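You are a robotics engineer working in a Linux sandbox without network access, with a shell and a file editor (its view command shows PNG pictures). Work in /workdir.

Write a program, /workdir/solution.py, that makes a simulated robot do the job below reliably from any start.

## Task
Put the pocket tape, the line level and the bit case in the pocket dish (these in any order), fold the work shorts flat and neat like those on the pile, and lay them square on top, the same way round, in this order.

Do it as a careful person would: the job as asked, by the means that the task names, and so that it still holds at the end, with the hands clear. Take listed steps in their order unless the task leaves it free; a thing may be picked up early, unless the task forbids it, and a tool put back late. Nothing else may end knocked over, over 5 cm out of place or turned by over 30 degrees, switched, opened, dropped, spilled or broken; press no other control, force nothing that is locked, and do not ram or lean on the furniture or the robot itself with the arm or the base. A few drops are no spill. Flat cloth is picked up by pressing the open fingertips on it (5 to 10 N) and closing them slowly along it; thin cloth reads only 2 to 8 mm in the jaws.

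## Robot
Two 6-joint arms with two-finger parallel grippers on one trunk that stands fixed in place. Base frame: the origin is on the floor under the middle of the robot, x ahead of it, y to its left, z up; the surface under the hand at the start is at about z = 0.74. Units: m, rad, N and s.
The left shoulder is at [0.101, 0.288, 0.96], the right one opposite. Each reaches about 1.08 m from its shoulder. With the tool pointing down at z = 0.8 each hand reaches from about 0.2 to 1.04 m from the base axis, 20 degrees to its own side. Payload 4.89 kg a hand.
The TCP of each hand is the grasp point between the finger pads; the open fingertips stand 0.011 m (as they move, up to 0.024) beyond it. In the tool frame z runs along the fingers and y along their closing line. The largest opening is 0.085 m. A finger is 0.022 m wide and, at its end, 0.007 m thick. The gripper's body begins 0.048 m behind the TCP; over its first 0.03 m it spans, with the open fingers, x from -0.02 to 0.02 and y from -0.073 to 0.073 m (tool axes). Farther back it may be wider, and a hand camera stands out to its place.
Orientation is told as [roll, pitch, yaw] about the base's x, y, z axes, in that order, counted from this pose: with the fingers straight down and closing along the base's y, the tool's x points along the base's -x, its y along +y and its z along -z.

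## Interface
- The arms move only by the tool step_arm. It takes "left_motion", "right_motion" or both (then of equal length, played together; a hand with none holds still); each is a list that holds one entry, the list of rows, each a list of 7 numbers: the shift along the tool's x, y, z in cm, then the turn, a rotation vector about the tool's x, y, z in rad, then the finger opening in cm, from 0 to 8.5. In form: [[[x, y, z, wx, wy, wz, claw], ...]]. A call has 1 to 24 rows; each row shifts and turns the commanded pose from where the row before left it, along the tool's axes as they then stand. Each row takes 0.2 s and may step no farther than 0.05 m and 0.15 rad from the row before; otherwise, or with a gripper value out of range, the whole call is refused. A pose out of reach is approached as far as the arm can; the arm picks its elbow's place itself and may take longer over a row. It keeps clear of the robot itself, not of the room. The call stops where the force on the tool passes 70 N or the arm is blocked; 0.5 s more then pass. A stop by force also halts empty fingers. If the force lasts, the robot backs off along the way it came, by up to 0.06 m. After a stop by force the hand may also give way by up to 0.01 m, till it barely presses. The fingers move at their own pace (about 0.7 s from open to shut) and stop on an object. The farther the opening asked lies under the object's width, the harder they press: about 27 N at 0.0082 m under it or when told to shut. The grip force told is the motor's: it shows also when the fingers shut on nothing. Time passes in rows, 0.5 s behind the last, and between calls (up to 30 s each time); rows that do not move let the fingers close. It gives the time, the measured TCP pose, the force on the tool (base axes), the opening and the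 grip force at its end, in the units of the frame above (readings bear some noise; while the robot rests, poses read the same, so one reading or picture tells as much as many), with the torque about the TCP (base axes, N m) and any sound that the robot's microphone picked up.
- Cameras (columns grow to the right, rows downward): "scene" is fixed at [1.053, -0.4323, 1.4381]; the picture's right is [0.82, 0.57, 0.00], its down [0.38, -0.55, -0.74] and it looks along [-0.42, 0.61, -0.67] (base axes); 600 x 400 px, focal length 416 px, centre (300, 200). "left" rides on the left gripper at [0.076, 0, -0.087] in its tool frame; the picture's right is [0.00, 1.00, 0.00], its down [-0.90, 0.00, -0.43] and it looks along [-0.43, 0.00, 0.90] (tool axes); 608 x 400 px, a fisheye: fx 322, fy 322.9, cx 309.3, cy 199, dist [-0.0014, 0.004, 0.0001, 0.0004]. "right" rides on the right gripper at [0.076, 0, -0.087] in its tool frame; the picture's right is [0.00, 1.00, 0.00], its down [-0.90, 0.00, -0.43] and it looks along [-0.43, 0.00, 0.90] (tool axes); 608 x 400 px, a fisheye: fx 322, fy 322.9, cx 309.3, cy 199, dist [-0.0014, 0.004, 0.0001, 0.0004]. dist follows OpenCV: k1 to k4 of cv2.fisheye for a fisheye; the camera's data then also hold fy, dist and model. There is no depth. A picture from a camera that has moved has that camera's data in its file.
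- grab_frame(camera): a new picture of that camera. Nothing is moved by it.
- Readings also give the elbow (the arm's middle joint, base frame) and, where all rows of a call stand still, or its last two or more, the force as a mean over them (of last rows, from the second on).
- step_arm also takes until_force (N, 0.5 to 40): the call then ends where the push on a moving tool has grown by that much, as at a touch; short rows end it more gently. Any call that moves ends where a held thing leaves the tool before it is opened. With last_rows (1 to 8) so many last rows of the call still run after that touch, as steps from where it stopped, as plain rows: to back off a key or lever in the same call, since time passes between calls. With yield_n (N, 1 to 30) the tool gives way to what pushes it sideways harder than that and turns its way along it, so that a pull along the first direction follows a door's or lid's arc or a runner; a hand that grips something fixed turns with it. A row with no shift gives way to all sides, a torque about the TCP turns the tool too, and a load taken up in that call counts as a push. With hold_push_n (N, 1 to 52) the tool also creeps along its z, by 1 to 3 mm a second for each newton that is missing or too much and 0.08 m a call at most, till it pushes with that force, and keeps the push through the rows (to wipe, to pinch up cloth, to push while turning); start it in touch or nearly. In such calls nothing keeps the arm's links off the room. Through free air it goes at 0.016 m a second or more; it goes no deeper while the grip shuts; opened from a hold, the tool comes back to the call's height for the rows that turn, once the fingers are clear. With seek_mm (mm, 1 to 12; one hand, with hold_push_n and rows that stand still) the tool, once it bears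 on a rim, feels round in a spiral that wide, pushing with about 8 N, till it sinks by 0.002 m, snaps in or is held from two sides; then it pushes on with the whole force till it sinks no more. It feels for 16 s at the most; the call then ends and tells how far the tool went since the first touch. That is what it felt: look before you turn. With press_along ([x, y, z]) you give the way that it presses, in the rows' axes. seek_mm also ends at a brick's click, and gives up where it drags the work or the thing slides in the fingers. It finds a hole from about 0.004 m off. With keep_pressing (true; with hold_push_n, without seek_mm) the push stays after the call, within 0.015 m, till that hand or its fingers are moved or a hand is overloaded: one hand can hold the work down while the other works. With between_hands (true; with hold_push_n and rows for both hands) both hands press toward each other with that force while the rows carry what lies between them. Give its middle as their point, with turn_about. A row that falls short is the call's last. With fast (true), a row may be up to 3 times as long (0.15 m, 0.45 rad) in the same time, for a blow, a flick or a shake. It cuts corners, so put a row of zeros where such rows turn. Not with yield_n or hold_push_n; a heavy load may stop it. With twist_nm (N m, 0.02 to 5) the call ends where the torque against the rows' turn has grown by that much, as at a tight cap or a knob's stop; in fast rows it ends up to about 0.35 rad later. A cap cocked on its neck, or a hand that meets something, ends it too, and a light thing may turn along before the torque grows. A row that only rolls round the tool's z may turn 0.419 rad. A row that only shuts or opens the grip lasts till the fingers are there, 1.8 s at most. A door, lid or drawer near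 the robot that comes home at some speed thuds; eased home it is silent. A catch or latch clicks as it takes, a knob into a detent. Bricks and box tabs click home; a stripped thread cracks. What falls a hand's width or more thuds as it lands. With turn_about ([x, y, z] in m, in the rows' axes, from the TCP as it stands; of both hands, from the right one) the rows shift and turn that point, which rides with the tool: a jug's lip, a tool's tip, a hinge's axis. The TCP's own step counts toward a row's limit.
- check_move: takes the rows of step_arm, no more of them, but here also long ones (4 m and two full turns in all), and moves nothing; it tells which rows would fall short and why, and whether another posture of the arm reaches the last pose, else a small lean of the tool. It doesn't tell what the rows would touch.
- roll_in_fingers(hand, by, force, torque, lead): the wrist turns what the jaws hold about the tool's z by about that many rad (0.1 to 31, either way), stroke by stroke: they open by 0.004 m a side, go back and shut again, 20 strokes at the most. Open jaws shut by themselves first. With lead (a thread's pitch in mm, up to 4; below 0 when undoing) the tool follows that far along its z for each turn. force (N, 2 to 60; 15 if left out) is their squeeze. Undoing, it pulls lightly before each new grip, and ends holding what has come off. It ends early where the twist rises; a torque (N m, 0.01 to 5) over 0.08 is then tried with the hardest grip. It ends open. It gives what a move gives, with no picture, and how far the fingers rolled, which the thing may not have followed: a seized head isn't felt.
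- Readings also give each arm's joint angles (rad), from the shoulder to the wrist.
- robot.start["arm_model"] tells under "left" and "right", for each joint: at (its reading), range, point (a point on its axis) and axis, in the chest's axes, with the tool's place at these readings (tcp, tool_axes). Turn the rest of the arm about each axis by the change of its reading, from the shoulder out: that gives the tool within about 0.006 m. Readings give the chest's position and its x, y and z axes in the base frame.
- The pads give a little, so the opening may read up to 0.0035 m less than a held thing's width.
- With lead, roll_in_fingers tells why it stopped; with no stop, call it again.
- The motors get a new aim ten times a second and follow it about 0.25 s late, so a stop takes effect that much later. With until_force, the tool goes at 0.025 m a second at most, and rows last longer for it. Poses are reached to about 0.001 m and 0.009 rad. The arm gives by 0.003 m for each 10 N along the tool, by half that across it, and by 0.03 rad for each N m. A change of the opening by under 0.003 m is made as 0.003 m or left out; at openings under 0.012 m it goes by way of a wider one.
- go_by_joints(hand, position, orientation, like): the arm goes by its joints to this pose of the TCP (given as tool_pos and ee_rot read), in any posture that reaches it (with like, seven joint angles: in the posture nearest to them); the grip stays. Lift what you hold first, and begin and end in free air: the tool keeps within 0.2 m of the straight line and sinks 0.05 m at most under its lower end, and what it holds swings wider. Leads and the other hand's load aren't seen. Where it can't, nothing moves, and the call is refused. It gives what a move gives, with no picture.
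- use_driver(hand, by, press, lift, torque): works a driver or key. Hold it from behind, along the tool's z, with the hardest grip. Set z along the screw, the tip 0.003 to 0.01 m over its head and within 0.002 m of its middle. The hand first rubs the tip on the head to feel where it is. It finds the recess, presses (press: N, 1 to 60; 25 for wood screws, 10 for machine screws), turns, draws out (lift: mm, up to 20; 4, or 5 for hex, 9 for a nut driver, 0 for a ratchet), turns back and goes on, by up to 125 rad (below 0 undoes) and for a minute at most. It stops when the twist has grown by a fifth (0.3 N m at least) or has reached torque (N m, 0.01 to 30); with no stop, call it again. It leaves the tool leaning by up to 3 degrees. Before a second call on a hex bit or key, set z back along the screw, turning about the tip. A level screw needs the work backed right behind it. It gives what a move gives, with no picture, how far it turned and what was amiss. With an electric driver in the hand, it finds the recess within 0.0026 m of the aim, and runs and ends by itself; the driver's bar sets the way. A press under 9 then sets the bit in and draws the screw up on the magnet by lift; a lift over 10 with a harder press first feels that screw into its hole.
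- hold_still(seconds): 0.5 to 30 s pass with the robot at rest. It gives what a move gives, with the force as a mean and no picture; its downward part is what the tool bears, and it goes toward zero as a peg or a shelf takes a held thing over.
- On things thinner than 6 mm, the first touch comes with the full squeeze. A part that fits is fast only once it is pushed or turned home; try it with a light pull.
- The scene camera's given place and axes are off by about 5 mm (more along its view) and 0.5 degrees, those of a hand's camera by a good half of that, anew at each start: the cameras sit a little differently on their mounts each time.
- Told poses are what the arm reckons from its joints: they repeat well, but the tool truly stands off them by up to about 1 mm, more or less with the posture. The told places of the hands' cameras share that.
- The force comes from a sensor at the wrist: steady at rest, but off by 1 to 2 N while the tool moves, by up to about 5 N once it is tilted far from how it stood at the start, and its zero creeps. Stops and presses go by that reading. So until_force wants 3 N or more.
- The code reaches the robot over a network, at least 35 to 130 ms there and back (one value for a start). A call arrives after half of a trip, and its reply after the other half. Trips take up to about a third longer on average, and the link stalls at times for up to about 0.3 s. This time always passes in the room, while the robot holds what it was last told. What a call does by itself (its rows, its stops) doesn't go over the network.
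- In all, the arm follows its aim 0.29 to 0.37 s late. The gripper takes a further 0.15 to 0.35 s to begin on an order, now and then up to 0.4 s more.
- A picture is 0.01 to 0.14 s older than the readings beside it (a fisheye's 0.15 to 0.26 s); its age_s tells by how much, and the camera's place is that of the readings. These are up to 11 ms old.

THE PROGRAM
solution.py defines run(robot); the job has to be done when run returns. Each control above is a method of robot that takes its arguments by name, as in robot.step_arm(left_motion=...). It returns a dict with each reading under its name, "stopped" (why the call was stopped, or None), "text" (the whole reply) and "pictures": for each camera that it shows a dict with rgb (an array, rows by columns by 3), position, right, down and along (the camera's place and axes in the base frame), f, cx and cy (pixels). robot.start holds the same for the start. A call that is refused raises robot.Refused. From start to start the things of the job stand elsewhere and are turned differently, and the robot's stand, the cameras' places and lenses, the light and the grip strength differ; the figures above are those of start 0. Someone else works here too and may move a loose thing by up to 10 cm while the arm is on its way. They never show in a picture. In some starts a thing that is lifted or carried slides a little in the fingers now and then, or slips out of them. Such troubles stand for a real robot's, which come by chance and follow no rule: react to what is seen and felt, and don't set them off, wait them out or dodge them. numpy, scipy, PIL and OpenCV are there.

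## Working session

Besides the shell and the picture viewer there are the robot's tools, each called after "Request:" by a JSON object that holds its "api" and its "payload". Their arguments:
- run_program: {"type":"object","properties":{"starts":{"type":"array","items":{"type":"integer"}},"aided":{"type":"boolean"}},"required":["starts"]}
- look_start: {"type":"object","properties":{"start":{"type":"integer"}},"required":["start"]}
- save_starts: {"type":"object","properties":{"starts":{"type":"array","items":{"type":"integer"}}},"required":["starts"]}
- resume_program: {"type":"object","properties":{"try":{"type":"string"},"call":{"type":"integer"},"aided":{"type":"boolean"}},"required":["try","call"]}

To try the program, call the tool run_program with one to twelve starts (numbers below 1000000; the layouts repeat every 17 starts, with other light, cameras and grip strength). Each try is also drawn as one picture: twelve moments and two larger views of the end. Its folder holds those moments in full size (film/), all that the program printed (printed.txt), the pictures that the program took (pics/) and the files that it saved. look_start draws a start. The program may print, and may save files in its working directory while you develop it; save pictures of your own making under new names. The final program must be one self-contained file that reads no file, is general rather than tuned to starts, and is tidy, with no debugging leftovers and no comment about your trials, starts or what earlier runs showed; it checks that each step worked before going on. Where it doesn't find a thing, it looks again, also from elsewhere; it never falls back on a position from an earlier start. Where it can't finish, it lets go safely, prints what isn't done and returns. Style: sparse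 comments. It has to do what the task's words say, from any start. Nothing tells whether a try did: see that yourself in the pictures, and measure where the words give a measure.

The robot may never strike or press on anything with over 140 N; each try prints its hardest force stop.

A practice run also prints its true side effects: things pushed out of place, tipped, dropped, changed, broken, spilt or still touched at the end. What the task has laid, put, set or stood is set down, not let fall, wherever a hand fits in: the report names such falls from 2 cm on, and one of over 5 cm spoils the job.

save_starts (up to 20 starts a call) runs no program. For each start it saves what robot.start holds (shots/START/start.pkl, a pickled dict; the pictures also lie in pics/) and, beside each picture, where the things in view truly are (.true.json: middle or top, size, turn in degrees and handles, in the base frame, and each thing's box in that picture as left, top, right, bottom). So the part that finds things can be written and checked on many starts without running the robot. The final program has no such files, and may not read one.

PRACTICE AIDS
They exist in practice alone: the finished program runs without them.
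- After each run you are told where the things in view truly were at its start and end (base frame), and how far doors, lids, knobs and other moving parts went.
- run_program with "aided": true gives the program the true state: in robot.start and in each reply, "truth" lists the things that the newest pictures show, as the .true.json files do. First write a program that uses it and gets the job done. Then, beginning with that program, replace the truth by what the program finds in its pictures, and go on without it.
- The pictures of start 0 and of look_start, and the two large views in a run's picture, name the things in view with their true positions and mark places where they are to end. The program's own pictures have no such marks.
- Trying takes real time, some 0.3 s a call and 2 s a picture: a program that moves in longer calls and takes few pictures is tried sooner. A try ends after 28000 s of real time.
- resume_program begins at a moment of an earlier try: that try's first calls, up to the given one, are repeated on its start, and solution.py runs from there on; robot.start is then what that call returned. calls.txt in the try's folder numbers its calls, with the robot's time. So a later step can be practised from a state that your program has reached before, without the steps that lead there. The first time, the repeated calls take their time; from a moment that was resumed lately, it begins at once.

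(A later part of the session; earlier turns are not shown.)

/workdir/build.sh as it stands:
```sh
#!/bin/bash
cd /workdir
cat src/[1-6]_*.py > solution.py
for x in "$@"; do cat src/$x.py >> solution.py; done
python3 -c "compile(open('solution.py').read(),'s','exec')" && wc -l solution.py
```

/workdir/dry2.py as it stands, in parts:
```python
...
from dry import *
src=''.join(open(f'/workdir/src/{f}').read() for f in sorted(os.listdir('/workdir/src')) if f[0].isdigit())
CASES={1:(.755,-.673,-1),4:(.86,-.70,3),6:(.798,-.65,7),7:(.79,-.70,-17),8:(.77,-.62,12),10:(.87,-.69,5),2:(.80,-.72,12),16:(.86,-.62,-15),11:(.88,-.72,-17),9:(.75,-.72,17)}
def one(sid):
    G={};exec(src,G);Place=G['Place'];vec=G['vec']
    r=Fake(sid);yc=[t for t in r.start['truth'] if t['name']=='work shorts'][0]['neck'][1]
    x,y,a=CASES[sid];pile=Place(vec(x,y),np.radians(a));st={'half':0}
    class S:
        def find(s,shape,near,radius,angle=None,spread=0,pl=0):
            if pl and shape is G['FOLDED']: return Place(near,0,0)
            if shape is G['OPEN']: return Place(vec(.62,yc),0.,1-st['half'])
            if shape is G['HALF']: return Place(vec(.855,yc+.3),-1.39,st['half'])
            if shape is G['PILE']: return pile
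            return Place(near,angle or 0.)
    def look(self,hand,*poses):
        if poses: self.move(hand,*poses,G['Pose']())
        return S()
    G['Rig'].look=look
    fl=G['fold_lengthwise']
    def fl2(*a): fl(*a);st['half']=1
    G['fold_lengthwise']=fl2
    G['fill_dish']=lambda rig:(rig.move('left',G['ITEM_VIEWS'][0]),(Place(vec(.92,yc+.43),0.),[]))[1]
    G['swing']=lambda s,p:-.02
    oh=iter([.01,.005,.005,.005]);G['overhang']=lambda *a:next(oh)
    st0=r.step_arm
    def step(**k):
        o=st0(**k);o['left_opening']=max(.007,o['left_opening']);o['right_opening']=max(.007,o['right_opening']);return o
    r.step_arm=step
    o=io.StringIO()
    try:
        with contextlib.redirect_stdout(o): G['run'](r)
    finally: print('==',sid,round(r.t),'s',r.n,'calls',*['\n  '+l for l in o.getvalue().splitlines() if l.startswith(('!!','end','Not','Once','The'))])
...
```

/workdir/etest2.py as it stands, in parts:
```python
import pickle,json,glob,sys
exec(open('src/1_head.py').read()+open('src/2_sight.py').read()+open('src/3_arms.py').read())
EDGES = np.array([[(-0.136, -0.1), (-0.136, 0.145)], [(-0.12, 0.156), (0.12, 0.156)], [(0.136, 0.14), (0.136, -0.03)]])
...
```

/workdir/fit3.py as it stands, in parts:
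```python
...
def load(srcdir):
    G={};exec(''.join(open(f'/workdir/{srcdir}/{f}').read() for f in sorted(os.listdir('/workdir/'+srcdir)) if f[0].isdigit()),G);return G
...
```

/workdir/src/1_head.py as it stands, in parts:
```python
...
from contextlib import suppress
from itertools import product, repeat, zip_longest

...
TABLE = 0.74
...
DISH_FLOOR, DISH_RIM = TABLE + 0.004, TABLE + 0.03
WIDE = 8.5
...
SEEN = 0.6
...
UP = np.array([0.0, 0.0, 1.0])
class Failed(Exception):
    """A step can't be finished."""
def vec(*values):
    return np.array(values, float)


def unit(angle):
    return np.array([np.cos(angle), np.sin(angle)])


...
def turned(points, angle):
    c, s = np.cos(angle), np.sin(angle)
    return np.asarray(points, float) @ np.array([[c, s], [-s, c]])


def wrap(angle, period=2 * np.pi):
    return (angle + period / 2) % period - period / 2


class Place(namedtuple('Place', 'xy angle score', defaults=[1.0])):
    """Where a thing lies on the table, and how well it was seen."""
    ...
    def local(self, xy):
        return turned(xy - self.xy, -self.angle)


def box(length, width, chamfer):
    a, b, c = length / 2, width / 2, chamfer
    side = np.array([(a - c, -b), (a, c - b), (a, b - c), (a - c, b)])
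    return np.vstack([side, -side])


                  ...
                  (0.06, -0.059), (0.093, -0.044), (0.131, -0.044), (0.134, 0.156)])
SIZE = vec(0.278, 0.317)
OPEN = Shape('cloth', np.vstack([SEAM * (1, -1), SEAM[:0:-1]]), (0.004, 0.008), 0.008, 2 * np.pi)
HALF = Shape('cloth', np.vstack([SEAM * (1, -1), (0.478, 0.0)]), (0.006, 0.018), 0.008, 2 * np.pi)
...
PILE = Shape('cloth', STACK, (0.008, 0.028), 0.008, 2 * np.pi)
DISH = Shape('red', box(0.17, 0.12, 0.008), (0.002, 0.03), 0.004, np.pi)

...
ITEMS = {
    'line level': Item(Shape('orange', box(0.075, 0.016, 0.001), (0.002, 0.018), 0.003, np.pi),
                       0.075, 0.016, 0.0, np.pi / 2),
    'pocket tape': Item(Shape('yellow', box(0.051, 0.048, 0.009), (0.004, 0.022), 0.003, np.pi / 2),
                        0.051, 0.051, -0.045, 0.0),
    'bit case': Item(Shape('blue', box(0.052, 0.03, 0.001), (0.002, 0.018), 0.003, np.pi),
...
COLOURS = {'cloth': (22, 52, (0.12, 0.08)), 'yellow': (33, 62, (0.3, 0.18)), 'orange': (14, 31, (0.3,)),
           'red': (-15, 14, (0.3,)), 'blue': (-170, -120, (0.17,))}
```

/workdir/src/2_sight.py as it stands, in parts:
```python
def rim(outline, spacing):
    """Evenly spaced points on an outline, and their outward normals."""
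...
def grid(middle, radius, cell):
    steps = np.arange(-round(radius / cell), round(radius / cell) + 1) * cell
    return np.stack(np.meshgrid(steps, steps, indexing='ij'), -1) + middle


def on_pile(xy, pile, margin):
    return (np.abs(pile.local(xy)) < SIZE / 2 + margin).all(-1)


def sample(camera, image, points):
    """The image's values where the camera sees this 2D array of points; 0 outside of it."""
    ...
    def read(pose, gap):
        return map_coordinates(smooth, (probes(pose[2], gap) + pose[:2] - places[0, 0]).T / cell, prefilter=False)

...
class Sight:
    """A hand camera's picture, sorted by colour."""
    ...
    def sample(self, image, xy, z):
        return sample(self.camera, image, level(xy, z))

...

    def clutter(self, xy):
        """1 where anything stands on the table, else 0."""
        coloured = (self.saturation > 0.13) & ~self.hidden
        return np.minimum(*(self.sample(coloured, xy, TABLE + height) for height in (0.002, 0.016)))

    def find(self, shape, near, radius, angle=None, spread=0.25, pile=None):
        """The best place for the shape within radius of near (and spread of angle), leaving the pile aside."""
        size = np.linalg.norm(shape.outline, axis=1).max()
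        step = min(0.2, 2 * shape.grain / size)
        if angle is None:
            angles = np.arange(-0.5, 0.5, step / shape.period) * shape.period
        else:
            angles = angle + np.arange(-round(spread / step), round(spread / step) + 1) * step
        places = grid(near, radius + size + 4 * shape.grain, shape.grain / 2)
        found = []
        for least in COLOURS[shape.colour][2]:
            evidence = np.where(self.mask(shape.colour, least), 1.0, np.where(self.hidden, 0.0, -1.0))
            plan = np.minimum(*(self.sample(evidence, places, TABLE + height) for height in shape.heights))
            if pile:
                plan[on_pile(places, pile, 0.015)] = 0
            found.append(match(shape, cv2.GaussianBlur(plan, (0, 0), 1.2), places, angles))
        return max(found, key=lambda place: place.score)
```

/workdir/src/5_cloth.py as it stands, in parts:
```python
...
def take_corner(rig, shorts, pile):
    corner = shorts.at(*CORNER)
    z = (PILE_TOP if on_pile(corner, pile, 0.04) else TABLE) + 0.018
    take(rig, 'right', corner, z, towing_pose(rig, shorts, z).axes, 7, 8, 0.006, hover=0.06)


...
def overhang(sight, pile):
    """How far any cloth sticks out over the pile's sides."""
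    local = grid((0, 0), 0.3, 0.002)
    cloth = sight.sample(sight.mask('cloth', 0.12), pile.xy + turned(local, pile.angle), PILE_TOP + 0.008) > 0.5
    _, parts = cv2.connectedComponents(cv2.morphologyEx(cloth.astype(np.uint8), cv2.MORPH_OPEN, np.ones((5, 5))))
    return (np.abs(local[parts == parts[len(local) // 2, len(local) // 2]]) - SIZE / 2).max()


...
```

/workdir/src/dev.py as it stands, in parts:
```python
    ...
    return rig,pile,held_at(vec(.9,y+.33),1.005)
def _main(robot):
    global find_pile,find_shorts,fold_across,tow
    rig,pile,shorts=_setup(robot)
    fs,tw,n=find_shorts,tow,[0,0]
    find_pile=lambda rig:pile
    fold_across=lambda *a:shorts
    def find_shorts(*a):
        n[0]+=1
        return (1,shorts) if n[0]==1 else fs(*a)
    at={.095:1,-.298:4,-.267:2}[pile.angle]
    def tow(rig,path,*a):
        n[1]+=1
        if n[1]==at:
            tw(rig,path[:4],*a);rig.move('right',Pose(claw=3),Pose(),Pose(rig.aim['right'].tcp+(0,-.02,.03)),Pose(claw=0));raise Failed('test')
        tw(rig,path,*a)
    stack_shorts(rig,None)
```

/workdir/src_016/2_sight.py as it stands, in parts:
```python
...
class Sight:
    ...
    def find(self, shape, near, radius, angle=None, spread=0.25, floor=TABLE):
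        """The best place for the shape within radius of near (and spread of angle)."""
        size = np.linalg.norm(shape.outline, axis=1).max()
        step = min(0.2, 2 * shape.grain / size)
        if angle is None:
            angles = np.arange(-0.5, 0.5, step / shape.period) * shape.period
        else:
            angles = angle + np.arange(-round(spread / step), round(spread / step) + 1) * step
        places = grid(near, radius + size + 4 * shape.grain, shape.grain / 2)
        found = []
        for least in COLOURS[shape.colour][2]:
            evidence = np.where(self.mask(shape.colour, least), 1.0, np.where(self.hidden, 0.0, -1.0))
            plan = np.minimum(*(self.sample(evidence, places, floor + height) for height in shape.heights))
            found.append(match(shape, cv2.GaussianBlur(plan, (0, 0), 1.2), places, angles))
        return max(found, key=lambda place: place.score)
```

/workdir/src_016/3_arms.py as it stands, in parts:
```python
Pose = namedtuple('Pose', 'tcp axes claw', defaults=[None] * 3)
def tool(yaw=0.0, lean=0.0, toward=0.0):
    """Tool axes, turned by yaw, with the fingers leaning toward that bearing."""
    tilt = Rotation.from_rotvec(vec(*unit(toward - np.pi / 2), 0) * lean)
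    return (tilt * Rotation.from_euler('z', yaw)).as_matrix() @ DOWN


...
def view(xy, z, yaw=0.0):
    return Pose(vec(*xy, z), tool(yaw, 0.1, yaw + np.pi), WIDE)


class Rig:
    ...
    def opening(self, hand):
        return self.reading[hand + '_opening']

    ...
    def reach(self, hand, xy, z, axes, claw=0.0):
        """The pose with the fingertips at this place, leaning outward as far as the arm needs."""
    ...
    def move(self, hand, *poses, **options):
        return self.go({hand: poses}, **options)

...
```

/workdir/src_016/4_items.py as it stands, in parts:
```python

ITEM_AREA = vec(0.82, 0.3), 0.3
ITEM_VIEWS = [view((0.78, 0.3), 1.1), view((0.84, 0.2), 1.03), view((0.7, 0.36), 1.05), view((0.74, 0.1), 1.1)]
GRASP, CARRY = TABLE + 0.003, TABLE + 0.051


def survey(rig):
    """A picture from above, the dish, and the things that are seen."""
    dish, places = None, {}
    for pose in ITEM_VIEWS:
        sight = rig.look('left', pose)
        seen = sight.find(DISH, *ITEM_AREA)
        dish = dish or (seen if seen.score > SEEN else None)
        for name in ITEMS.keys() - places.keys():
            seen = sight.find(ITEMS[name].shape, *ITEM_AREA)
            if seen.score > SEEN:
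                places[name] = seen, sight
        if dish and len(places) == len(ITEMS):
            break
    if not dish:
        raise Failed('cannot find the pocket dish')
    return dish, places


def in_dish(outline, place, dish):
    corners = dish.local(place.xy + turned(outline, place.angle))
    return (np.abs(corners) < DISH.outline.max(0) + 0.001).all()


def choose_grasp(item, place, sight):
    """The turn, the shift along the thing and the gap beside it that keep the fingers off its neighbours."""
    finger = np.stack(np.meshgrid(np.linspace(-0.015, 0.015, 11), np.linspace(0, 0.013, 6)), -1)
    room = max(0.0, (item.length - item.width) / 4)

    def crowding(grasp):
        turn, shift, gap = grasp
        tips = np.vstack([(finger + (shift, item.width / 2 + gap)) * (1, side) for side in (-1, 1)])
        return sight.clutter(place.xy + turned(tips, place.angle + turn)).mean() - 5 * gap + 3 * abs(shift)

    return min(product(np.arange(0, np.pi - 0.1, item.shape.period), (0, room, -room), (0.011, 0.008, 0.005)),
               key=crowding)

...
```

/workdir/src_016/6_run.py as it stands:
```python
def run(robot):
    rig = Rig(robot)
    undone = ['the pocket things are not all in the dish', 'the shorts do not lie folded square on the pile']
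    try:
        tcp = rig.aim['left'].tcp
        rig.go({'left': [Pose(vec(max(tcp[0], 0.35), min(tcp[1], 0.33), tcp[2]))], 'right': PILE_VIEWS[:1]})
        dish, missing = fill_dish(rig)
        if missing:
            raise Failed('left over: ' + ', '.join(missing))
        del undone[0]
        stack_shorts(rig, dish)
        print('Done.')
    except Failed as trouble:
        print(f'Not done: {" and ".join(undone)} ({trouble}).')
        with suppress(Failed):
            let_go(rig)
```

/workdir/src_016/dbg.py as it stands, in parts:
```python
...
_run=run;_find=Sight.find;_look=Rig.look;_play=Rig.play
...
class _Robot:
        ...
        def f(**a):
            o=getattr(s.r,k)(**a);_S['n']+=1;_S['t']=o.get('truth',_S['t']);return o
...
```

View /workdir/v/a.png

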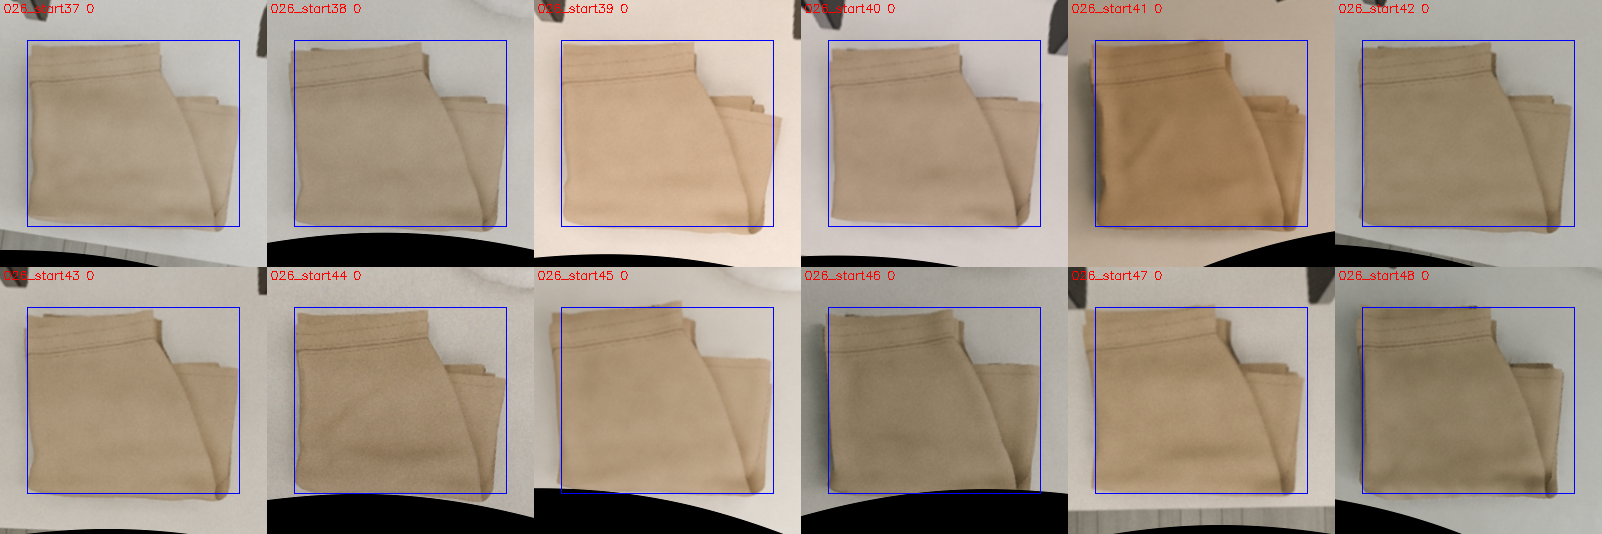

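```bash
cd /workdir && cp -r src src_026 && python3 - <<'E'
p='src/1_head.py';s=open(p).read()
s=s.replace('''        return turned(xy - self.xy, -self.angle)
''','''        return turned(xy - self.xy, -self.angle)

    def covers(self, xy, size, margin):
        return (np.abs(self.local(xy)) < size / 2 + margin).all(-1)
''')
s=s.replace("SIZE = vec(0.278, 0.317)\n","PILE_SIZE, DISH_SIZE = vec(0.278, 0.317), vec(0.17, 0.12)\n").replace("box(0.17, 0.12, 0.008)","box(*DISH_SIZE, 0.008)")
open(p,'w').write(s)
p='src/2_sight.py';s=open(p).read()
s=s.replace('''def on_pile(xy, pile, margin):
    return (np.abs(pile.local(xy)) < SIZE / 2 + margin).all(-1)


''','').replace("on_pile(places, pile, 0.015)","pile.covers(places, PILE_SIZE, 0.015)")
a=s.index("    def clutter(");b=s.index("    def find(")
s=s[:a]+'''    def clutter(self, xy, dish):
        """1 where anything stands on the table or on the dish's floor, else 0."""
        low, high, _ = COLOURS[DISH.colour]
        coloured = (self.saturation > 0.13) & ~self.hidden
        things, anything = (np.minimum(self.sample(mask, xy, TABLE + 0.002), self.sample(mask, xy, TABLE + 0.016))
                            for mask in (coloured & ((self.hue < low) | (self.hue > high)), coloured))
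        return np.where(dish.covers(xy, DISH_SIZE, -0.007), things, anything)

'''+s[b:]
s=s.replace("spread=0.25, pile=None):","spread=0.25, pile=None, floor=TABLE):").replace("places, TABLE + height) for height in shape.heights","places, floor + height) for height in shape.heights")
open(p,'w').write(s)
p='src/5_cloth.py';s=open(p).read()
s=s.replace("on_pile(corner, pile, 0.04)","pile.covers(corner, PILE_SIZE, 0.04)").replace("- SIZE / 2","- PILE_SIZE / 2")
open(p,'w').write(s)
open('src/4_items.py','w').write('''

ITEM_AREA = vec(0.82, 0.3), 0.3
ITEM_VIEWS = [view((0.78, 0.3), 1.1), view((0.84, 0.2), 1.03), view((0.7, 0.36), 1.05), view((0.74, 0.1), 1.1)]
GRASP, CARRY = 0.003, 0.048

Hold = namedtuple('Hold', 'yaw shift width')


def least_score(place, dish):
    """A thing that has slipped at the dish may lie tilted or on its side, and fit its outline less well."""
    return 0.35 if dish.covers(place.xy, DISH_SIZE, 0.04) else SEEN


def survey(rig):
    """The dish, and each thing that is seen with the picture that shows it."""
    dish, seen = Place(None, 0, 0), dict.fromkeys(ITEMS, (Place(None, 0, -1), None))
    for pose in ITEM_VIEWS:
        sight = rig.look('left', pose)
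        if dish.score < SEEN:
            dish = sight.find(DISH, *ITEM_AREA)
        for name, item in ITEMS.items():
            if seen[name][0].score < SEEN:
                seen[name] = max(seen[name], (sight.find(item.shape, *ITEM_AREA), sight), key=lambda s: s[0].score)
        if min(dish.score, *(place.score for place, _ in seen.values())) > SEEN:
            break
    if dish.score < SEEN:
        raise Failed('cannot find the pocket dish')
    return dish, {name: found for name, found in seen.items() if found[0].score > least_score(found[0], dish)}


def choose_grasp(item, place, sight, dish):
    """The hold, and the gap beside the thing, that keep the fingers off its neighbours."""
    room = (item.length - item.width) / 4
    holds = [Hold(place.angle, shift, item.width) for shift in (0, room, -room)]
    holds.append(Hold(place.angle + np.pi / 2, 0, item.length))

    def crowding(grasp):
        (yaw, shift, width), gap = grasp
        finger = np.stack(np.meshgrid(np.linspace(-0.015, 0.015, 11), np.linspace(0.004, gap + 0.013, 10)), -1)
        tips = np.vstack([(finger + (shift, width / 2)) * (1, side) for side in (-1, 1)])
        clutter = sight.clutter(place.xy + turned(tips, yaw), dish).mean()
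        return clutter - 5 * gap + 3 * abs(shift) + 0.06 * (width > item.width)

    grasps = [(hold, gap) for hold in holds for gap in (0.011, 0.008, 0.005) if hold.width + 2 * gap < 0.0851]
    (yaw, shift, width), gap = min(grasps, key=crowding)
    return Hold(wrap(yaw, np.pi), shift * unit(yaw) @ unit(wrap(yaw, np.pi)), width), gap


def over(rig, xy, z, yaw, claw):
    """The left hand's pose at a small thing. Near the wall the wrist leans away from it."""
    away = np.clip((xy[1] - 0.41) / 0.3, 0, 0.2)
    return rig.reach('left', xy, z, tool(yaw, away, np.pi / 2), claw)


def pick(rig, item, place, sight, dish):
    """Takes the thing by two of its sides. At the dish it may lie on the rim or on another thing."""
    hold, gap = choose_grasp(item, place, sight, dish)
    sight = rig.look('left', over(rig, place.xy, TABLE + 0.08, hold.yaw, WIDE))
    floors = np.linspace(DISH_FLOOR, DISH_RIM, 4) if dish.covers(place.xy, DISH_SIZE, 0.03) else [TABLE]
    close, floor = max(((sight.find(item.shape, place.xy, 0.02, place.angle, floor=floor), floor) for floor in floors),
                       key=lambda fit: fit[0].score)
    if close.score < least_score(place, dish):
        raise Failed('it is no longer there')
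    hold = hold._replace(yaw=hold.yaw + close.angle - place.angle)
    grip = over(rig, close.xy + hold.shift * unit(hold.yaw), max(TABLE + GRASP, floor - 0.001), hold.yaw, 100 * hold.width)
    rig.move('left', Pose(grip.tcp + 0.035 * UP, grip.axes), Pose(claw=min(WIDE, 100 * (hold.width + 2 * gap))))
    rig.move('left', Pose(grip.tcp), step=0.005, until_force=5)
    if rig.aim['left'].tcp[2] > grip.tcp[2] + (0.006 if floor == TABLE else 0.012):
        raise Failed('the fingers met something')
    rig.move('left', Pose(claw=0), Pose())
    if not 0.01 < rig.opening('left') < hold.width + 0.012:
        raise Failed('the fingers missed it')
    rig.move('left', Pose(grip.tcp + CARRY * UP), step=0.025)
    return hold


def put(rig, item, dish, hold):
    """Sets the held thing down in its part of the dish, or else takes it back."""
    along = wrap(dish.angle, np.pi)
    heading = hold.yaw + wrap(along + (item.turn if hold.width == item.width else 0) - hold.yaw, np.pi)
    xy = dish.xy + item.slot * unit(along) + hold.shift * unit(heading)
    lifted = rig.aim['left']
    high, low = (over(rig, xy, z, heading, 100 * hold.width)._replace(claw=0)
                 for z in (rig.tips('left')[2], DISH_FLOOR - 0.002))
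    rig.move('left', high, Pose(), step=0.035)
    below = rig.look('left').find(DISH, dish.xy, 0.004, dish.angle, 0)
    if below.score > 0.5 and np.linalg.norm(below.xy - dish.xy) < 0.012:
        rig.move('left', low, step=0.005, until_force=4)
        # A thing that has slid in the fingers touches down early, but not above the rim.
        if rig.tips('left')[2] < DISH_RIM:
            return
    rig.move('left', high, lifted, step=0.035)
    raise Failed('it does not go into the dish')


def set_free(rig, hand):
    """Sets down whatever the hand holds, opens a little and rises."""
    height = rig.tips(hand)[2] - TABLE
    if rig.aim[hand].claw == 0 and rig.opening(hand) > 0.002 and height > 0.018:
        rig.move(hand, Pose(rig.aim[hand].tcp - (height - GRASP) * UP), step=0.005, until_force=4)
    rig.move(hand, Pose(claw=min(WIDE, 100 * rig.opening(hand) + 1.2)))
    rig.move(hand, Pose(rig.aim[hand].tcp + max(0.0, TABLE + 0.08 - rig.tips(hand)[2]) * UP))


def in_dish(item, place, dish, margin):
    return dish.covers(place.xy + turned(item.shape.outline, place.angle), DISH_SIZE, margin).all()


def fill_dish(rig):
    """Puts the pocket things in the dish, and gives the dish."""
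    tries, set_down = dict.fromkeys(ITEMS, 0), set()

    def done(name):
        """What has slipped into the dish is set down anew, unless it can't be taken there."""
        settled, stubborn = name in set_down, tries[name] >= 4
        return (name in seen and (settled or stubborn)
                and in_dish(ITEMS[name], seen[name][0], dish, 0.008 if settled and stubborn else 0.001))

    while True:
        dish, seen = survey(rig)
        missing = [name for name in ITEMS if not done(name)]
        if not missing:
            return dish
        name = next((name for name in missing if name in seen and tries[name] < 8), None)
        if name is None:
            raise Failed('left over: ' + ', '.join(missing))
        tries[name] += 1
        try:
            hold = pick(rig, ITEMS[name], *seen[name], dish)
            set_down.discard(name)
            put(rig, ITEMS[name], dish, hold)
            set_down.add(name)
        except Failed as trouble:
            print(f'Once more with the {name}: {trouble}')
        set_free(rig, 'left')
''')
p='src/6_run.py';s=open(p).read()
s=s.replace("""        dish, missing = fill_dish(rig)
        if missing:
            raise Failed('left over: ' + ', '.join(missing))
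""","""        dish = fill_dish(rig)
""")
open(p,'w').write(s)
p='src/1_head.py';s=open(p).read()
s=s.replace("import product, repeat,","import repeat,")
open(p,'w').write(s)
s=open('dry2.py').read()
s=s.replace("(Place(vec(.92,yc+.43),0.),[]))[1]","Place(vec(.92,yc+.43),0.))[1]")
open('dry2.py','w').write(s)
open('src/drop.py','w').write('''

def _main(robot):
    global put,stack_shorts
    pt=put;done=set();rng=np.random.default_rng(int(abs(robot.start['pictures']['left']['rgb'].sum()))%100000)
    stack_shorts=lambda *a:None
    def put(rig,item,dish,hold):
        if item.length+item.slot in done: return pt(rig,item,dish,hold)
        done.add(item.length+item.slot)
        along=wrap(dish.angle,np.pi);heading=hold.yaw+wrap(along+item.turn-hold.yaw,np.pi);xy=dish.xy+item.slot*unit(along);t0=rig.tips('left')
        ts=[t for t in np.linspace(0,1,50) if dish.covers(t0[:2]+(xy-t0[:2])*t,DISH_SIZE,.025)];t=rng.choice(ts)
        rig.move('left',over(rig,t0[:2]+(xy-t0[:2])*t,t0[2],hold.yaw+(heading-hold.yaw)*t,100*hold.width)._replace(claw=0),step=.035)
        rig.move('left',Pose(claw=min(WIDE,100*hold.width+2.5)),Pose())
        raise Failed('test')
    _run(robot)
''')
E
./build.sh dbg drop; python3 dry2.py 1
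```

```text
841 solution.py
== 1 95 s 42 calls 
  end [ 0.001 -0.001] 1.05
```

Request:
{"api": "run_program", "payload": {"starts": [0,1,2,3,4,5,6,7,8,9,10,11], "aided": true}}

```text
start 0: the program ran to its end; ended at 148 s after 97 calls; force stops 0; side effects: none; picture: runs/027_start0/film.png
truly, at the start (base frame, m): pocket tape middle [0.872, 0.373, 0.752], turned 145.0 degrees; dish top [0.898, 0.254, 0.744], turned -89.0 degrees; line level middle [0.706, 0.353, 0.749], turned 51.0 degrees; bit case middle [0.671, 0.241, 0.749], turned 122.0 degrees; work shorts middle [0.858, -0.14, 0.743], its own corners (two of the hem, then the upper outer ends) [[0.62, 0.177, 0.747], [0.62, -0.457, 0.746], [1.1, -0.338, 0.747], [1.099, 0.055, 0.751]], the middle of its top edge [1.1, -0.14, 0.742], 100% lying open
truly, at the end (base frame, m): pocket tape middle [0.855, 0.247, 0.756], turned -180.0 degrees; dish top [0.899, 0.249, 0.744], turned -88.0 degrees; line level middle [0.902, 0.251, 0.753], turned 92.0 degrees; bit case middle [0.87, 0.248, 0.777], turned 166.0 degrees; work shorts middle [0.858, -0.14, 0.743], its own corners (two of the hem, then the upper outer ends) [[0.62, 0.177, 0.747], [0.62, -0.457, 0.746], [1.1, -0.338, 0.747], [1.099, 0.055, 0.751]], the middle of its top edge [1.1, -0.14, 0.742], 100% lying open; pocket dish middle [0.899, 0.249, 0.755], turned -88.0 degrees; folded shorts middle [0.824, -0.639, 0.764], turned -96.0 degrees; folded shorts middle [0.829, -0.645, 0.748], turned -99.0 degrees
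Once more with the line level: test
Once more with the pocket tape: test
Once more with the bit case: test
Once more with the bit case: the fingers met something
Once more with the bit case: the fingers met something
Once more with the bit case: the fingers met something
Done.

start 1: the program ran to its end; ended at 121 s after 78 calls; force stops 0; side effects: none; picture: runs/027_start1/film.png
truly, at the start (base frame, m): pocket tape middle [0.722, 0.221, 0.752], turned 10.0 degrees; dish top [0.869, 0.304, 0.744], turned -72.0 degrees; line level middle [0.711, 0.303, 0.749], turned -30.0 degrees; bit case middle [0.737, 0.435, 0.749], turned 79.0 degrees; work shorts middle [0.858, -0.14, 0.743], its own corners (two of the hem, then the upper outer ends) [[0.62, 0.177, 0.747], [0.62, -0.457, 0.746], [1.1, -0.338, 0.747], [1.099, 0.055, 0.751]], the middle of its top edge [1.1, -0.14, 0.742], 100% lying open; pocket dish middle [0.869, 0.304, 0.755], turned -72.0 degrees
truly, at the end (base frame, m): pocket tape middle [0.82, 0.294, 0.756], turned 19.0 degrees; dish top [0.861, 0.309, 0.744], turned -71.0 degrees; line level middle [0.868, 0.314, 0.753], turned -71.0 degrees; bit case middle [0.905, 0.316, 0.753], turned 19.0 degrees; work shorts middle [0.858, -0.14, 0.743], its own corners (two of the hem, then the upper outer ends) [[0.62, 0.177, 0.747], [0.62, -0.457, 0.746], [1.1, -0.338, 0.747], [1.099, 0.055, 0.751]], the middle of its top edge [1.1, -0.14, 0.742], 100% lying open; folded shorts middle [0.755, -0.673, 0.764], turned -91.0 degrees; folded shorts middle [0.761, -0.679, 0.748], turned -93.0 degrees; pocket dish middle [0.861, 0.309, 0.755], turned -71.0 degrees
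Once more with the line level: test
Once more with the pocket tape: test
Once more with the bit case: test
Done.

start 2: the program ran to its end; ended at 257 s after 165 calls; force stops 0; side effects: none; picture: runs/027_start2/film.png
truly, at the start (base frame, m): pocket tape middle [0.727, 0.221, 0.752], turned -175.0 degrees; dish top [0.964, 0.249, 0.744], turned -121.0 degrees; line level middle [0.748, 0.31, 0.749], turned -113.0 degrees; bit case middle [0.657, 0.338, 0.749], turned -178.0 degrees; work shorts middle [0.858, -0.19, 0.743], its own corners (two of the hem, then the upper outer ends) [[0.62, 0.127, 0.747], [0.62, -0.507, 0.746], [1.1, -0.388, 0.747], [1.099, 0.005, 0.751]], the middle of its top edge [1.1, -0.19, 0.742], 100% lying open
truly, at the end (base frame, m): pocket tape middle [0.997, 0.304, 0.768], turned 143.0 degrees; dish top [0.973, 0.265, 0.744], turned -127.0 degrees; line level middle [0.958, 0.268, 0.753], turned 175.0 degrees; bit case middle [0.944, 0.234, 0.753], turned 143.0 degrees; work shorts middle [0.858, -0.19, 0.743], its own corners (two of the hem, then the upper outer ends) [[0.62, 0.127, 0.747], [0.62, -0.507, 0.746], [1.1, -0.388, 0.747], [1.099, 0.005, 0.751]], the middle of its top edge [1.1, -0.19, 0.742], 100% lying open; folded shorts middle [0.84, -0.717, 0.764], turned -85.0 degrees; folded shorts middle [0.846, -0.722, 0.748], turned -87.0 degrees
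Once more with the line level: test
Once more with the pocket tape: test
Once more with the pocket tape: it is no longer there
Once more with the bit case: test
Once more with the pocket tape: it is no longer there
Once more with the pocket tape: it does not go into the dish
Once more with the pocket tape: it does not go into the dish
Once more with the pocket tape: it does not go into the dish
Once more with the pocket tape: it is no longer there
Not done: the pocket things are not all in the dish and the shorts do not lie folded square on the pile (left over: pocket tape).

start 3: the program ran to its end; ended at 127 s after 78 calls; force stops 0; side effects: none; picture: runs/027_start3/film.png
truly, at the start (base frame, m): pocket tape middle [0.657, 0.228, 0.752], turned 57.0 degrees; dish top [0.887, 0.253, 0.744], turned -76.0 degrees; line level middle [0.899, 0.398, 0.749], turned -8.0 degrees; bit case middle [0.681, 0.333, 0.749], turned -89.0 degrees; work shorts middle [0.858, -0.14, 0.743], its own corners (two of the hem, then the upper outer ends) [[0.62, 0.177, 0.747], [0.62, -0.457, 0.746], [1.1, -0.338, 0.747], [1.099, 0.055, 0.751]], the middle of its top edge [1.1, -0.14, 0.742], 100% lying open
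truly, at the end (base frame, m): pocket tape middle [0.837, 0.245, 0.756], turned 108.0 degrees; dish top [0.885, 0.259, 0.744], turned -76.0 degrees; line level middle [0.886, 0.261, 0.753], turned -72.0 degrees; bit case middle [0.93, 0.264, 0.753], turned -166.0 degrees; work shorts middle [0.858, -0.14, 0.743], its own corners (two of the hem, then the upper outer ends) [[0.62, 0.177, 0.747], [0.62, -0.457, 0.746], [1.1, -0.338, 0.747], [1.099, 0.055, 0.751]], the middle of its top edge [1.1, -0.14, 0.742], 100% lying open; folded shorts middle [0.76, -0.668, 0.764], turned -81.0 degrees; folded shorts middle [0.767, -0.673, 0.748], turned -83.0 degrees; pocket dish middle [0.885, 0.259, 0.755], turned -76.0 degrees
Once more with the line level: test
Once more with the pocket tape: test
Once more with the bit case: test
Done.

start 4: the program ran to its end; ended at 122 s after 79 calls; force stops 0; side effects: none; picture: runs/027_start4/film.png
truly, at the start (base frame, m): pocket tape middle [0.755, 0.159, 0.752], turned -57.0 degrees; dish top [0.953, 0.234, 0.744], turned -118.0 degrees; line level middle [0.739, 0.356, 0.749], turned -77.0 degrees; bit case middle [0.649, 0.212, 0.749], turned -86.0 degrees; work shorts middle [0.858, -0.19, 0.743], its own corners (two of the hem, then the upper outer ends) [[0.62, 0.127, 0.747], [0.62, -0.507, 0.746], [1.1, -0.388, 0.747], [1.099, 0.005, 0.751]], the middle of its top edge [1.1, -0.19, 0.742], 100% lying open; pocket dish middle [0.953, 0.234, 0.755], turned -118.0 degrees
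truly, at the end (base frame, m): pocket tape middle [0.918, 0.255, 0.756], turned 155.0 degrees; dish top [0.959, 0.233, 0.744], turned -116.0 degrees; line level middle [1.007, 0.239, 0.752], turned -65.0 degrees; bit case middle [0.993, 0.208, 0.763], turned -28.0 degrees; work shorts middle [0.858, -0.19, 0.743], its own corners (two of the hem, then the upper outer ends) [[0.62, 0.127, 0.747], [0.62, -0.507, 0.746], [1.1, -0.388, 0.747], [1.099, 0.005, 0.751]], the middle of its top edge [1.1, -0.19, 0.742], 100% lying open; folded shorts middle [0.867, -0.666, 0.764], turned -88.0 degrees; folded shorts middle [0.874, -0.671, 0.748], turned -91.0 degrees; pocket dish middle [0.959, 0.233, 0.755], turned -116.0 degrees
Once more with the line level: test
Once more with the pocket tape: test
Once more with the bit case: test
Done.

start 5: the program ran to its end; ended at 165 s after 113 calls; force stops 0; side effects: bit case was let fall 3 cm into its place; picture: runs/027_start5/film.png
truly, at the start (base frame, m): pocket tape middle [0.646, 0.201, 0.752], turned -77.0 degrees; dish top [0.82, 0.207, 0.744], turned -85.0 degrees; line level middle [0.649, 0.306, 0.749], turned -2.0 degrees; bit case middle [0.763, 0.323, 0.749], turned 147.0 degrees; work shorts middle [0.858, -0.19, 0.743], its own corners (two of the hem, then the upper outer ends) [[0.62, 0.127, 0.747], [0.62, -0.507, 0.746], [1.1, -0.388, 0.747], [1.099, 0.005, 0.751]], the middle of its top edge [1.1, -0.19, 0.742], 100% lying open
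truly, at the end (base frame, m): pocket tape middle [0.77, 0.201, 0.756], turned 7.0 degrees; dish top [0.818, 0.201, 0.744], turned -85.0 degrees; line level middle [0.817, 0.187, 0.753], turned -84.0 degrees; bit case middle [0.825, 0.236, 0.759], turned -173.0 degrees; work shorts middle [0.858, -0.19, 0.743], its own corners (two of the hem, then the upper outer ends) [[0.62, 0.127, 0.747], [0.62, -0.507, 0.746], [1.1, -0.388, 0.747], [1.099, 0.005, 0.751]], the middle of its top edge [1.1, -0.19, 0.742], 100% lying open; folded shorts middle [0.807, -0.714, 0.764], turned -85.0 degrees; folded shorts middle [0.814, -0.719, 0.748], turned -88.0 degrees; pocket dish middle [0.818, 0.201, 0.755], turned -85.0 degrees
Once more with the line level: test
Once more with the pocket tape: test
Once more with the bit case: test
Once more with the bit case: the fingers met something
Once more with the bit case: the fingers met something
Once more with the bit case: the fingers met something
Done.

start 6: the program ran to its end; ended at 267 s after 193 calls; force stops 0; side effects: none; picture: runs/027_start6/film.png
truly, at the start (base frame, m): pocket tape middle [0.858, 0.43, 0.752], turned -127.0 degrees; dish top [0.901, 0.25, 0.744], turned -83.0 degrees; line level middle [0.747, 0.335, 0.749], turned 70.0 degrees; bit case middle [0.624, 0.287, 0.749], turned 172.0 degrees; work shorts middle [0.858, -0.14, 0.743], its own corners (two of the hem, then the upper outer ends) [[0.62, 0.177, 0.747], [0.62, -0.457, 0.746], [1.1, -0.338, 0.747], [1.099, 0.055, 0.751]], the middle of its top edge [1.1, -0.14, 0.742], 100% lying open
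truly, at the end (base frame, m): pocket tape middle [0.98, 0.271, 0.768], turned -177.0 degrees; dish top [0.925, 0.255, 0.744], turned -85.0 degrees; line level middle [0.969, 0.232, 0.752], turned 33.0 degrees; bit case middle [0.895, 0.231, 0.753], turned 5.0 degrees; work shorts middle [0.858, -0.14, 0.743], its own corners (two of the hem, then the upper outer ends) [[0.62, 0.177, 0.747], [0.62, -0.457, 0.746], [1.1, -0.338, 0.747], [1.099, 0.055, 0.751]], the middle of its top edge [1.1, -0.14, 0.742], 100% lying open; folded shorts middle [0.798, -0.65, 0.764], turned -83.0 degrees; folded shorts middle [0.805, -0.655, 0.748], turned -85.0 degrees; pocket dish middle [0.925, 0.255, 0.755], turned -85.0 degrees
Once more with the line level: test
Once more with the pocket tape: test
Once more with the pocket tape: the fingers met something
Once more with the pocket tape: the fingers met something
Once more with the pocket tape: the fingers met something
Once more with the bit case: test
Once more with the bit case: it does not go into the dish
Once more with the pocket tape: it is no longer there
Once more with the bit case: the fingers met something
Once more with the bit case: it does not go into the dish
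Once more with the pocket tape: it is no longer there
Once more with the pocket tape: it is no longer there
Once more with the pocket tape: it is no longer there
Not done: the pocket things are not all in the dish and the shorts do not lie folded square on the pile (left over: pocket tape).

start 7: the program ran to its end; ended at 231 s after 160 calls; force stops 0; side effects: none; picture: runs/027_start7/film.png
truly, at the start (base frame, m): pocket tape middle [0.685, 0.25, 0.752], turned 74.0 degrees; dish top [0.893, 0.253, 0.744], turned -65.0 degrees; line level middle [0.724, 0.326, 0.749], turned -10.0 degrees; bit case middle [0.62, 0.162, 0.749], turned 69.0 degrees; work shorts middle [0.858, -0.19, 0.743], its own corners (two of the hem, then the upper outer ends) [[0.62, 0.127, 0.746], [0.62, -0.507, 0.746], [1.1, -0.388, 0.747], [1.099, 0.005, 0.75]], the middle of its top edge [1.1, -0.19, 0.742], 100% lying open; pocket dish middle [0.893, 0.253, 0.755], turned -65.0 degrees
truly, at the end (base frame, m): pocket tape middle [0.839, 0.223, 0.756], turned -155.0 degrees; dish top [0.887, 0.25, 0.744], turned -65.0 degrees; line level middle [0.931, 0.264, 0.752], turned -118.0 degrees; bit case middle [0.926, 0.268, 0.769], turned 115.0 degrees; work shorts middle [0.858, -0.19, 0.742], its own corners (two of the hem, then the upper outer ends) [[0.62, 0.127, 0.746], [0.62, -0.507, 0.745], [1.1, -0.389, 0.746], [1.099, 0.005, 0.75]], the middle of its top edge [1.1, -0.19, 0.742], 100% lying open; folded shorts middle [0.801, -0.722, 0.764], turned -107.0 degrees; folded shorts middle [0.805, -0.729, 0.748], turned -109.0 degrees; pocket dish middle [0.887, 0.25, 0.755], turned -65.0 degrees
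Once more with the line level: test
Once more with the pocket tape: test
Once more with the bit case: test
Once more with the line level: it is no longer there
Once more with the line level: it is no longer there
Once more with the line level: it is no longer there
Once more with the line level: it is no longer there
Once more with the line level: it is no longer there
Once more with the line level: it is no longer there
Not done: the pocket things are not all in the dish and the shorts do not lie folded square on the pile (left over: line level).

start 8: the program ran to its end; ended at 557 s after 337 calls; force stops 0; side effects: none; picture: runs/027_start8/film.png
truly, at the start (base frame, m): pocket tape middle [0.652, 0.387, 0.752], turned 39.0 degrees; dish top [0.959, 0.355, 0.744], turned -72.0 degrees; line level middle [0.772, 0.4, 0.749], turned -32.0 degrees; bit case middle [0.725, 0.302, 0.749], turned -115.0 degrees; work shorts middle [0.858, -0.09, 0.743], its own corners (two of the hem, then the upper outer ends) [[0.62, 0.227, 0.747], [0.62, -0.407, 0.746], [1.1, -0.288, 0.747], [1.099, 0.105, 0.751]], the middle of its top edge [1.1, -0.09, 0.742], 100% lying open
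truly, at the end (base frame, m): pocket tape middle [1.063, 0.395, 0.77], turned -6.0 degrees; dish top [1.021, 0.352, 0.744], turned -93.0 degrees; line level middle [1.062, 0.309, 0.753], turned 177.0 degrees; bit case middle [1.076, 0.343, 0.753], turned -178.0 degrees; work shorts middle [0.858, -0.09, 0.743], its own corners (two of the hem, then the upper outer ends) [[0.62, 0.227, 0.747], [0.62, -0.407, 0.746], [1.1, -0.288, 0.747], [1.099, 0.105, 0.751]], the middle of its top edge [1.1, -0.09, 0.742], 100% lying open; folded shorts middle [0.774, -0.626, 0.764], turned -78.0 degrees; folded shorts middle [0.781, -0.63, 0.748], turned -80.0 degrees
Once more with the line level: test
Once more with the line level: it does not go into the dish
Once more with the pocket tape: test
Once more with the pocket tape: stopped in row 2 (left hand): the held thing left the tool; the commanded pose is now the measured one
Once more with the pocket tape: it does not go into the dish
Once more with the pocket tape: it does not go into the dish
Once more with the pocket tape: it does not go into the dish
Once more with the pocket tape: it does not go into the dish
Once more with the pocket tape: it does not go into the dish
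Once more with the bit case: test
Once more with the bit case: it does not go into the dish
Once more with the bit case: it does not go into the dish
Once more with the pocket tape: it does not go into the dish
Once more with the bit case: the fingers met something
Once more with the line level: the fingers met something
Once more with the bit case: the fingers met something
Once more with the bit case: the fingers met something
Once more with the bit case: the fingers met something
Once more with the bit case: the fingers met something
Not done: the pocket things are not all in the dish and the shorts do not lie folded square on the pile (left over: pocket tape).

start 9: the program ran to its end; ended at 288 s after 185 calls; force stops 0; side effects: none; picture: runs/027_start9/film.png
truly, at the start (base frame, m): pocket tape middle [0.74, 0.167, 0.752], turned 41.0 degrees; dish top [0.956, 0.234, 0.744], turned -89.0 degrees; line level middle [0.738, 0.287, 0.749], turned 111.0 degrees; bit case middle [0.639, 0.171, 0.749], turned -25.0 degrees; work shorts middle [0.858, -0.19, 0.743], its own corners (two of the hem, then the upper outer ends) [[0.62, 0.127, 0.747], [0.62, -0.507, 0.746], [1.1, -0.388, 0.747], [1.099, 0.005, 0.751]], the middle of its top edge [1.1, -0.19, 0.742], 100% lying open
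truly, at the end (base frame, m): pocket tape middle [0.869, 0.166, 0.764], turned -79.0 degrees; dish top [1.012, 0.296, 0.744], turned -100.0 degrees; line level middle [0.953, 0.319, 0.752], turned 78.0 degrees; bit case middle [1.056, 0.288, 0.753], turned -10.0 degrees; work shorts middle [0.858, -0.19, 0.743], its own corners (two of the hem, then the upper outer ends) [[0.62, 0.127, 0.747], [0.62, -0.507, 0.746], [1.1, -0.388, 0.747], [1.099, 0.005, 0.751]], the middle of its top edge [1.1, -0.19, 0.742], 100% lying open; folded shorts middle [0.786, -0.675, 0.764], turned -87.0 degrees; folded shorts middle [0.792, -0.68, 0.748], turned -90.0 degrees; pocket dish middle [1.012, 0.296, 0.755], turned -100.0 degrees
Once more with the line level: test
Once more with the line level: the fingers met something
Once more with the line level: the fingers met something
Once more with the line level: the fingers met something
Once more with the pocket tape: test
Once more with the pocket tape: it does not go into the dish
Once more with the pocket tape: the fingers missed it
Once more with the pocket tape: the fingers missed it
Once more with the pocket tape: the fingers missed it
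Once more with the pocket tape: it is no longer there
Once more with the pocket tape: the fingers missed it
Once more with the pocket tape: the fingers missed it
Once more with the bit case: test
Not done: the pocket things are not all in the dish and the shorts do not lie folded square on the pile (left over: pocket tape).

start 10: the program ran to its end; ended at 157 s after 102 calls; force stops 0; side effects: bit case was let fall 4 cm into its place; picture: runs/027_start10/film.png
truly, at the start (base frame, m): pocket tape middle [0.637, 0.377, 0.752], turned 68.0 degrees; dish top [0.849, 0.261, 0.744], turned -117.0 degrees; line level middle [0.624, 0.256, 0.749], turned 88.0 degrees; bit case middle [0.68, 0.188, 0.749], turned 18.0 degrees; work shorts middle [0.858, -0.19, 0.743], its own corners (two of the hem, then the upper outer ends) [[0.62, 0.127, 0.747], [0.62, -0.507, 0.746], [1.1, -0.388, 0.747], [1.099, 0.005, 0.751]], the middle of its top edge [1.1, -0.19, 0.742], 100% lying open
truly, at the end (base frame, m): pocket tape middle [0.807, 0.28, 0.769], turned -116.0 degrees; dish top [0.845, 0.257, 0.744], turned -117.0 degrees; line level middle [0.848, 0.257, 0.753], turned 63.0 degrees; bit case middle [0.801, 0.17, 0.755], turned -38.0 degrees; work shorts middle [0.858, -0.19, 0.743], its own corners (two of the hem, then the upper outer ends) [[0.62, 0.127, 0.747], [0.62, -0.507, 0.746], [1.1, -0.388, 0.747], [1.099, 0.005, 0.751]], the middle of its top edge [1.1, -0.19, 0.742], 100% lying open; folded shorts middle [0.86, -0.683, 0.764], turned -86.0 degrees; folded shorts middle [0.866, -0.689, 0.748], turned -89.0 degrees; pocket dish middle [0.845, 0.257, 0.755], turned -117.0 degrees
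Once more with the line level: test
Once more with the pocket tape: test
Once more with the bit case: the fingers missed it
Once more with the bit case: test
Not done: the pocket things are not all in the dish and the shorts do not lie folded square on the pile (left over: bit case).

start 11: the program ran to its end; ended at 126 s after 78 calls; force stops 0; side effects: none; picture: runs/027_start11/film.png
truly, at the start (base frame, m): pocket tape middle [0.746, 0.377, 0.752], turned -140.0 degrees; dish top [0.941, 0.267, 0.744], turned -99.0 degrees; line level middle [0.775, 0.233, 0.749], turned 49.0 degrees; bit case middle [0.65, 0.294, 0.749], turned -127.0 degrees; work shorts middle [0.858, -0.14, 0.743], its own corners (two of the hem, then the upper outer ends) [[0.62, 0.177, 0.747], [0.62, -0.457, 0.746], [1.1, -0.338, 0.747], [1.099, 0.055, 0.751]], the middle of its top edge [1.1, -0.14, 0.742], 100% lying open
truly, at the end (base frame, m): pocket tape middle [0.893, 0.269, 0.756], turned -10.0 degrees; dish top [0.94, 0.263, 0.744], turned -99.0 degrees; line level middle [0.938, 0.26, 0.753], turned 81.0 degrees; bit case middle [0.98, 0.26, 0.753], turned 171.0 degrees; work shorts middle [0.858, -0.14, 0.743], its own corners (two of the hem, then the upper outer ends) [[0.62, 0.177, 0.747], [0.62, -0.457, 0.746], [1.1, -0.338, 0.747], [1.099, 0.055, 0.751]], the middle of its top edge [1.1, -0.14, 0.742], 100% lying open; folded shorts middle [0.857, -0.688, 0.764], turned -80.0 degrees; folded shorts middle [0.864, -0.692, 0.748], turned -83.0 degrees; pocket dish middle [0.94, 0.263, 0.755], turned -99.0 degrees
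Once more with the line level: test
Once more with the pocket tape: test
Once more with the bit case: test
Done.
```

```bash
cd /workdir; cat > dtest.py <<'E'
"close looks of a drop test with truth"
import pickle,json,glob,sys,os,re
exec(''.join(open(f'/workdir/src/{f}').read() for f in sorted(os.listdir('/workdir/src')) if f[0].isdigit()))
rows=[]
for d in sys.argv[1].split(','):
    ims=[];F=sorted(glob.glob(f'runs/{d}/c*.pkl'));lo=int(sys.argv[2]) if len(sys.argv)>2 else 0
    for g in F:
        r=pickle.load(open(g,'rb'))
        if not r['who'].startswith('survey') or int(g[-7:-4])<lo: continue
        T={t['name']:t for t in r['truth']}
        if 'dish' not in T: continue
        s=Sight(r['pictures']['left']);c=vec(*T['dish']['centre'][:2]) if 'centre' in T['dish'] else vec(*T['dish']['top'][:2])
        im=np.ascontiguousarray(s.sample(s.camera['rgb'],grid(c,.12,.0014)[::-1,::-1],.76).astype(np.uint8)[:,:,::-1])
        cv2.putText(im,d[9:]+' '+g[-7:-4],(3,12),0,.4,(0,0,0),1);ims.append(im)
    ims=ims[:10];rows.append(np.hstack(ims+[ims[0]*0]*(10-len(ims))))
cv2.imwrite('v/a.png',np.vstack(rows))
E
python3 dtest.py 027_start0,027_start2,027_start4,027_start5,027_start6,027_start7,027_start8,027_start9,027_start10
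```

```text
(no output)
```

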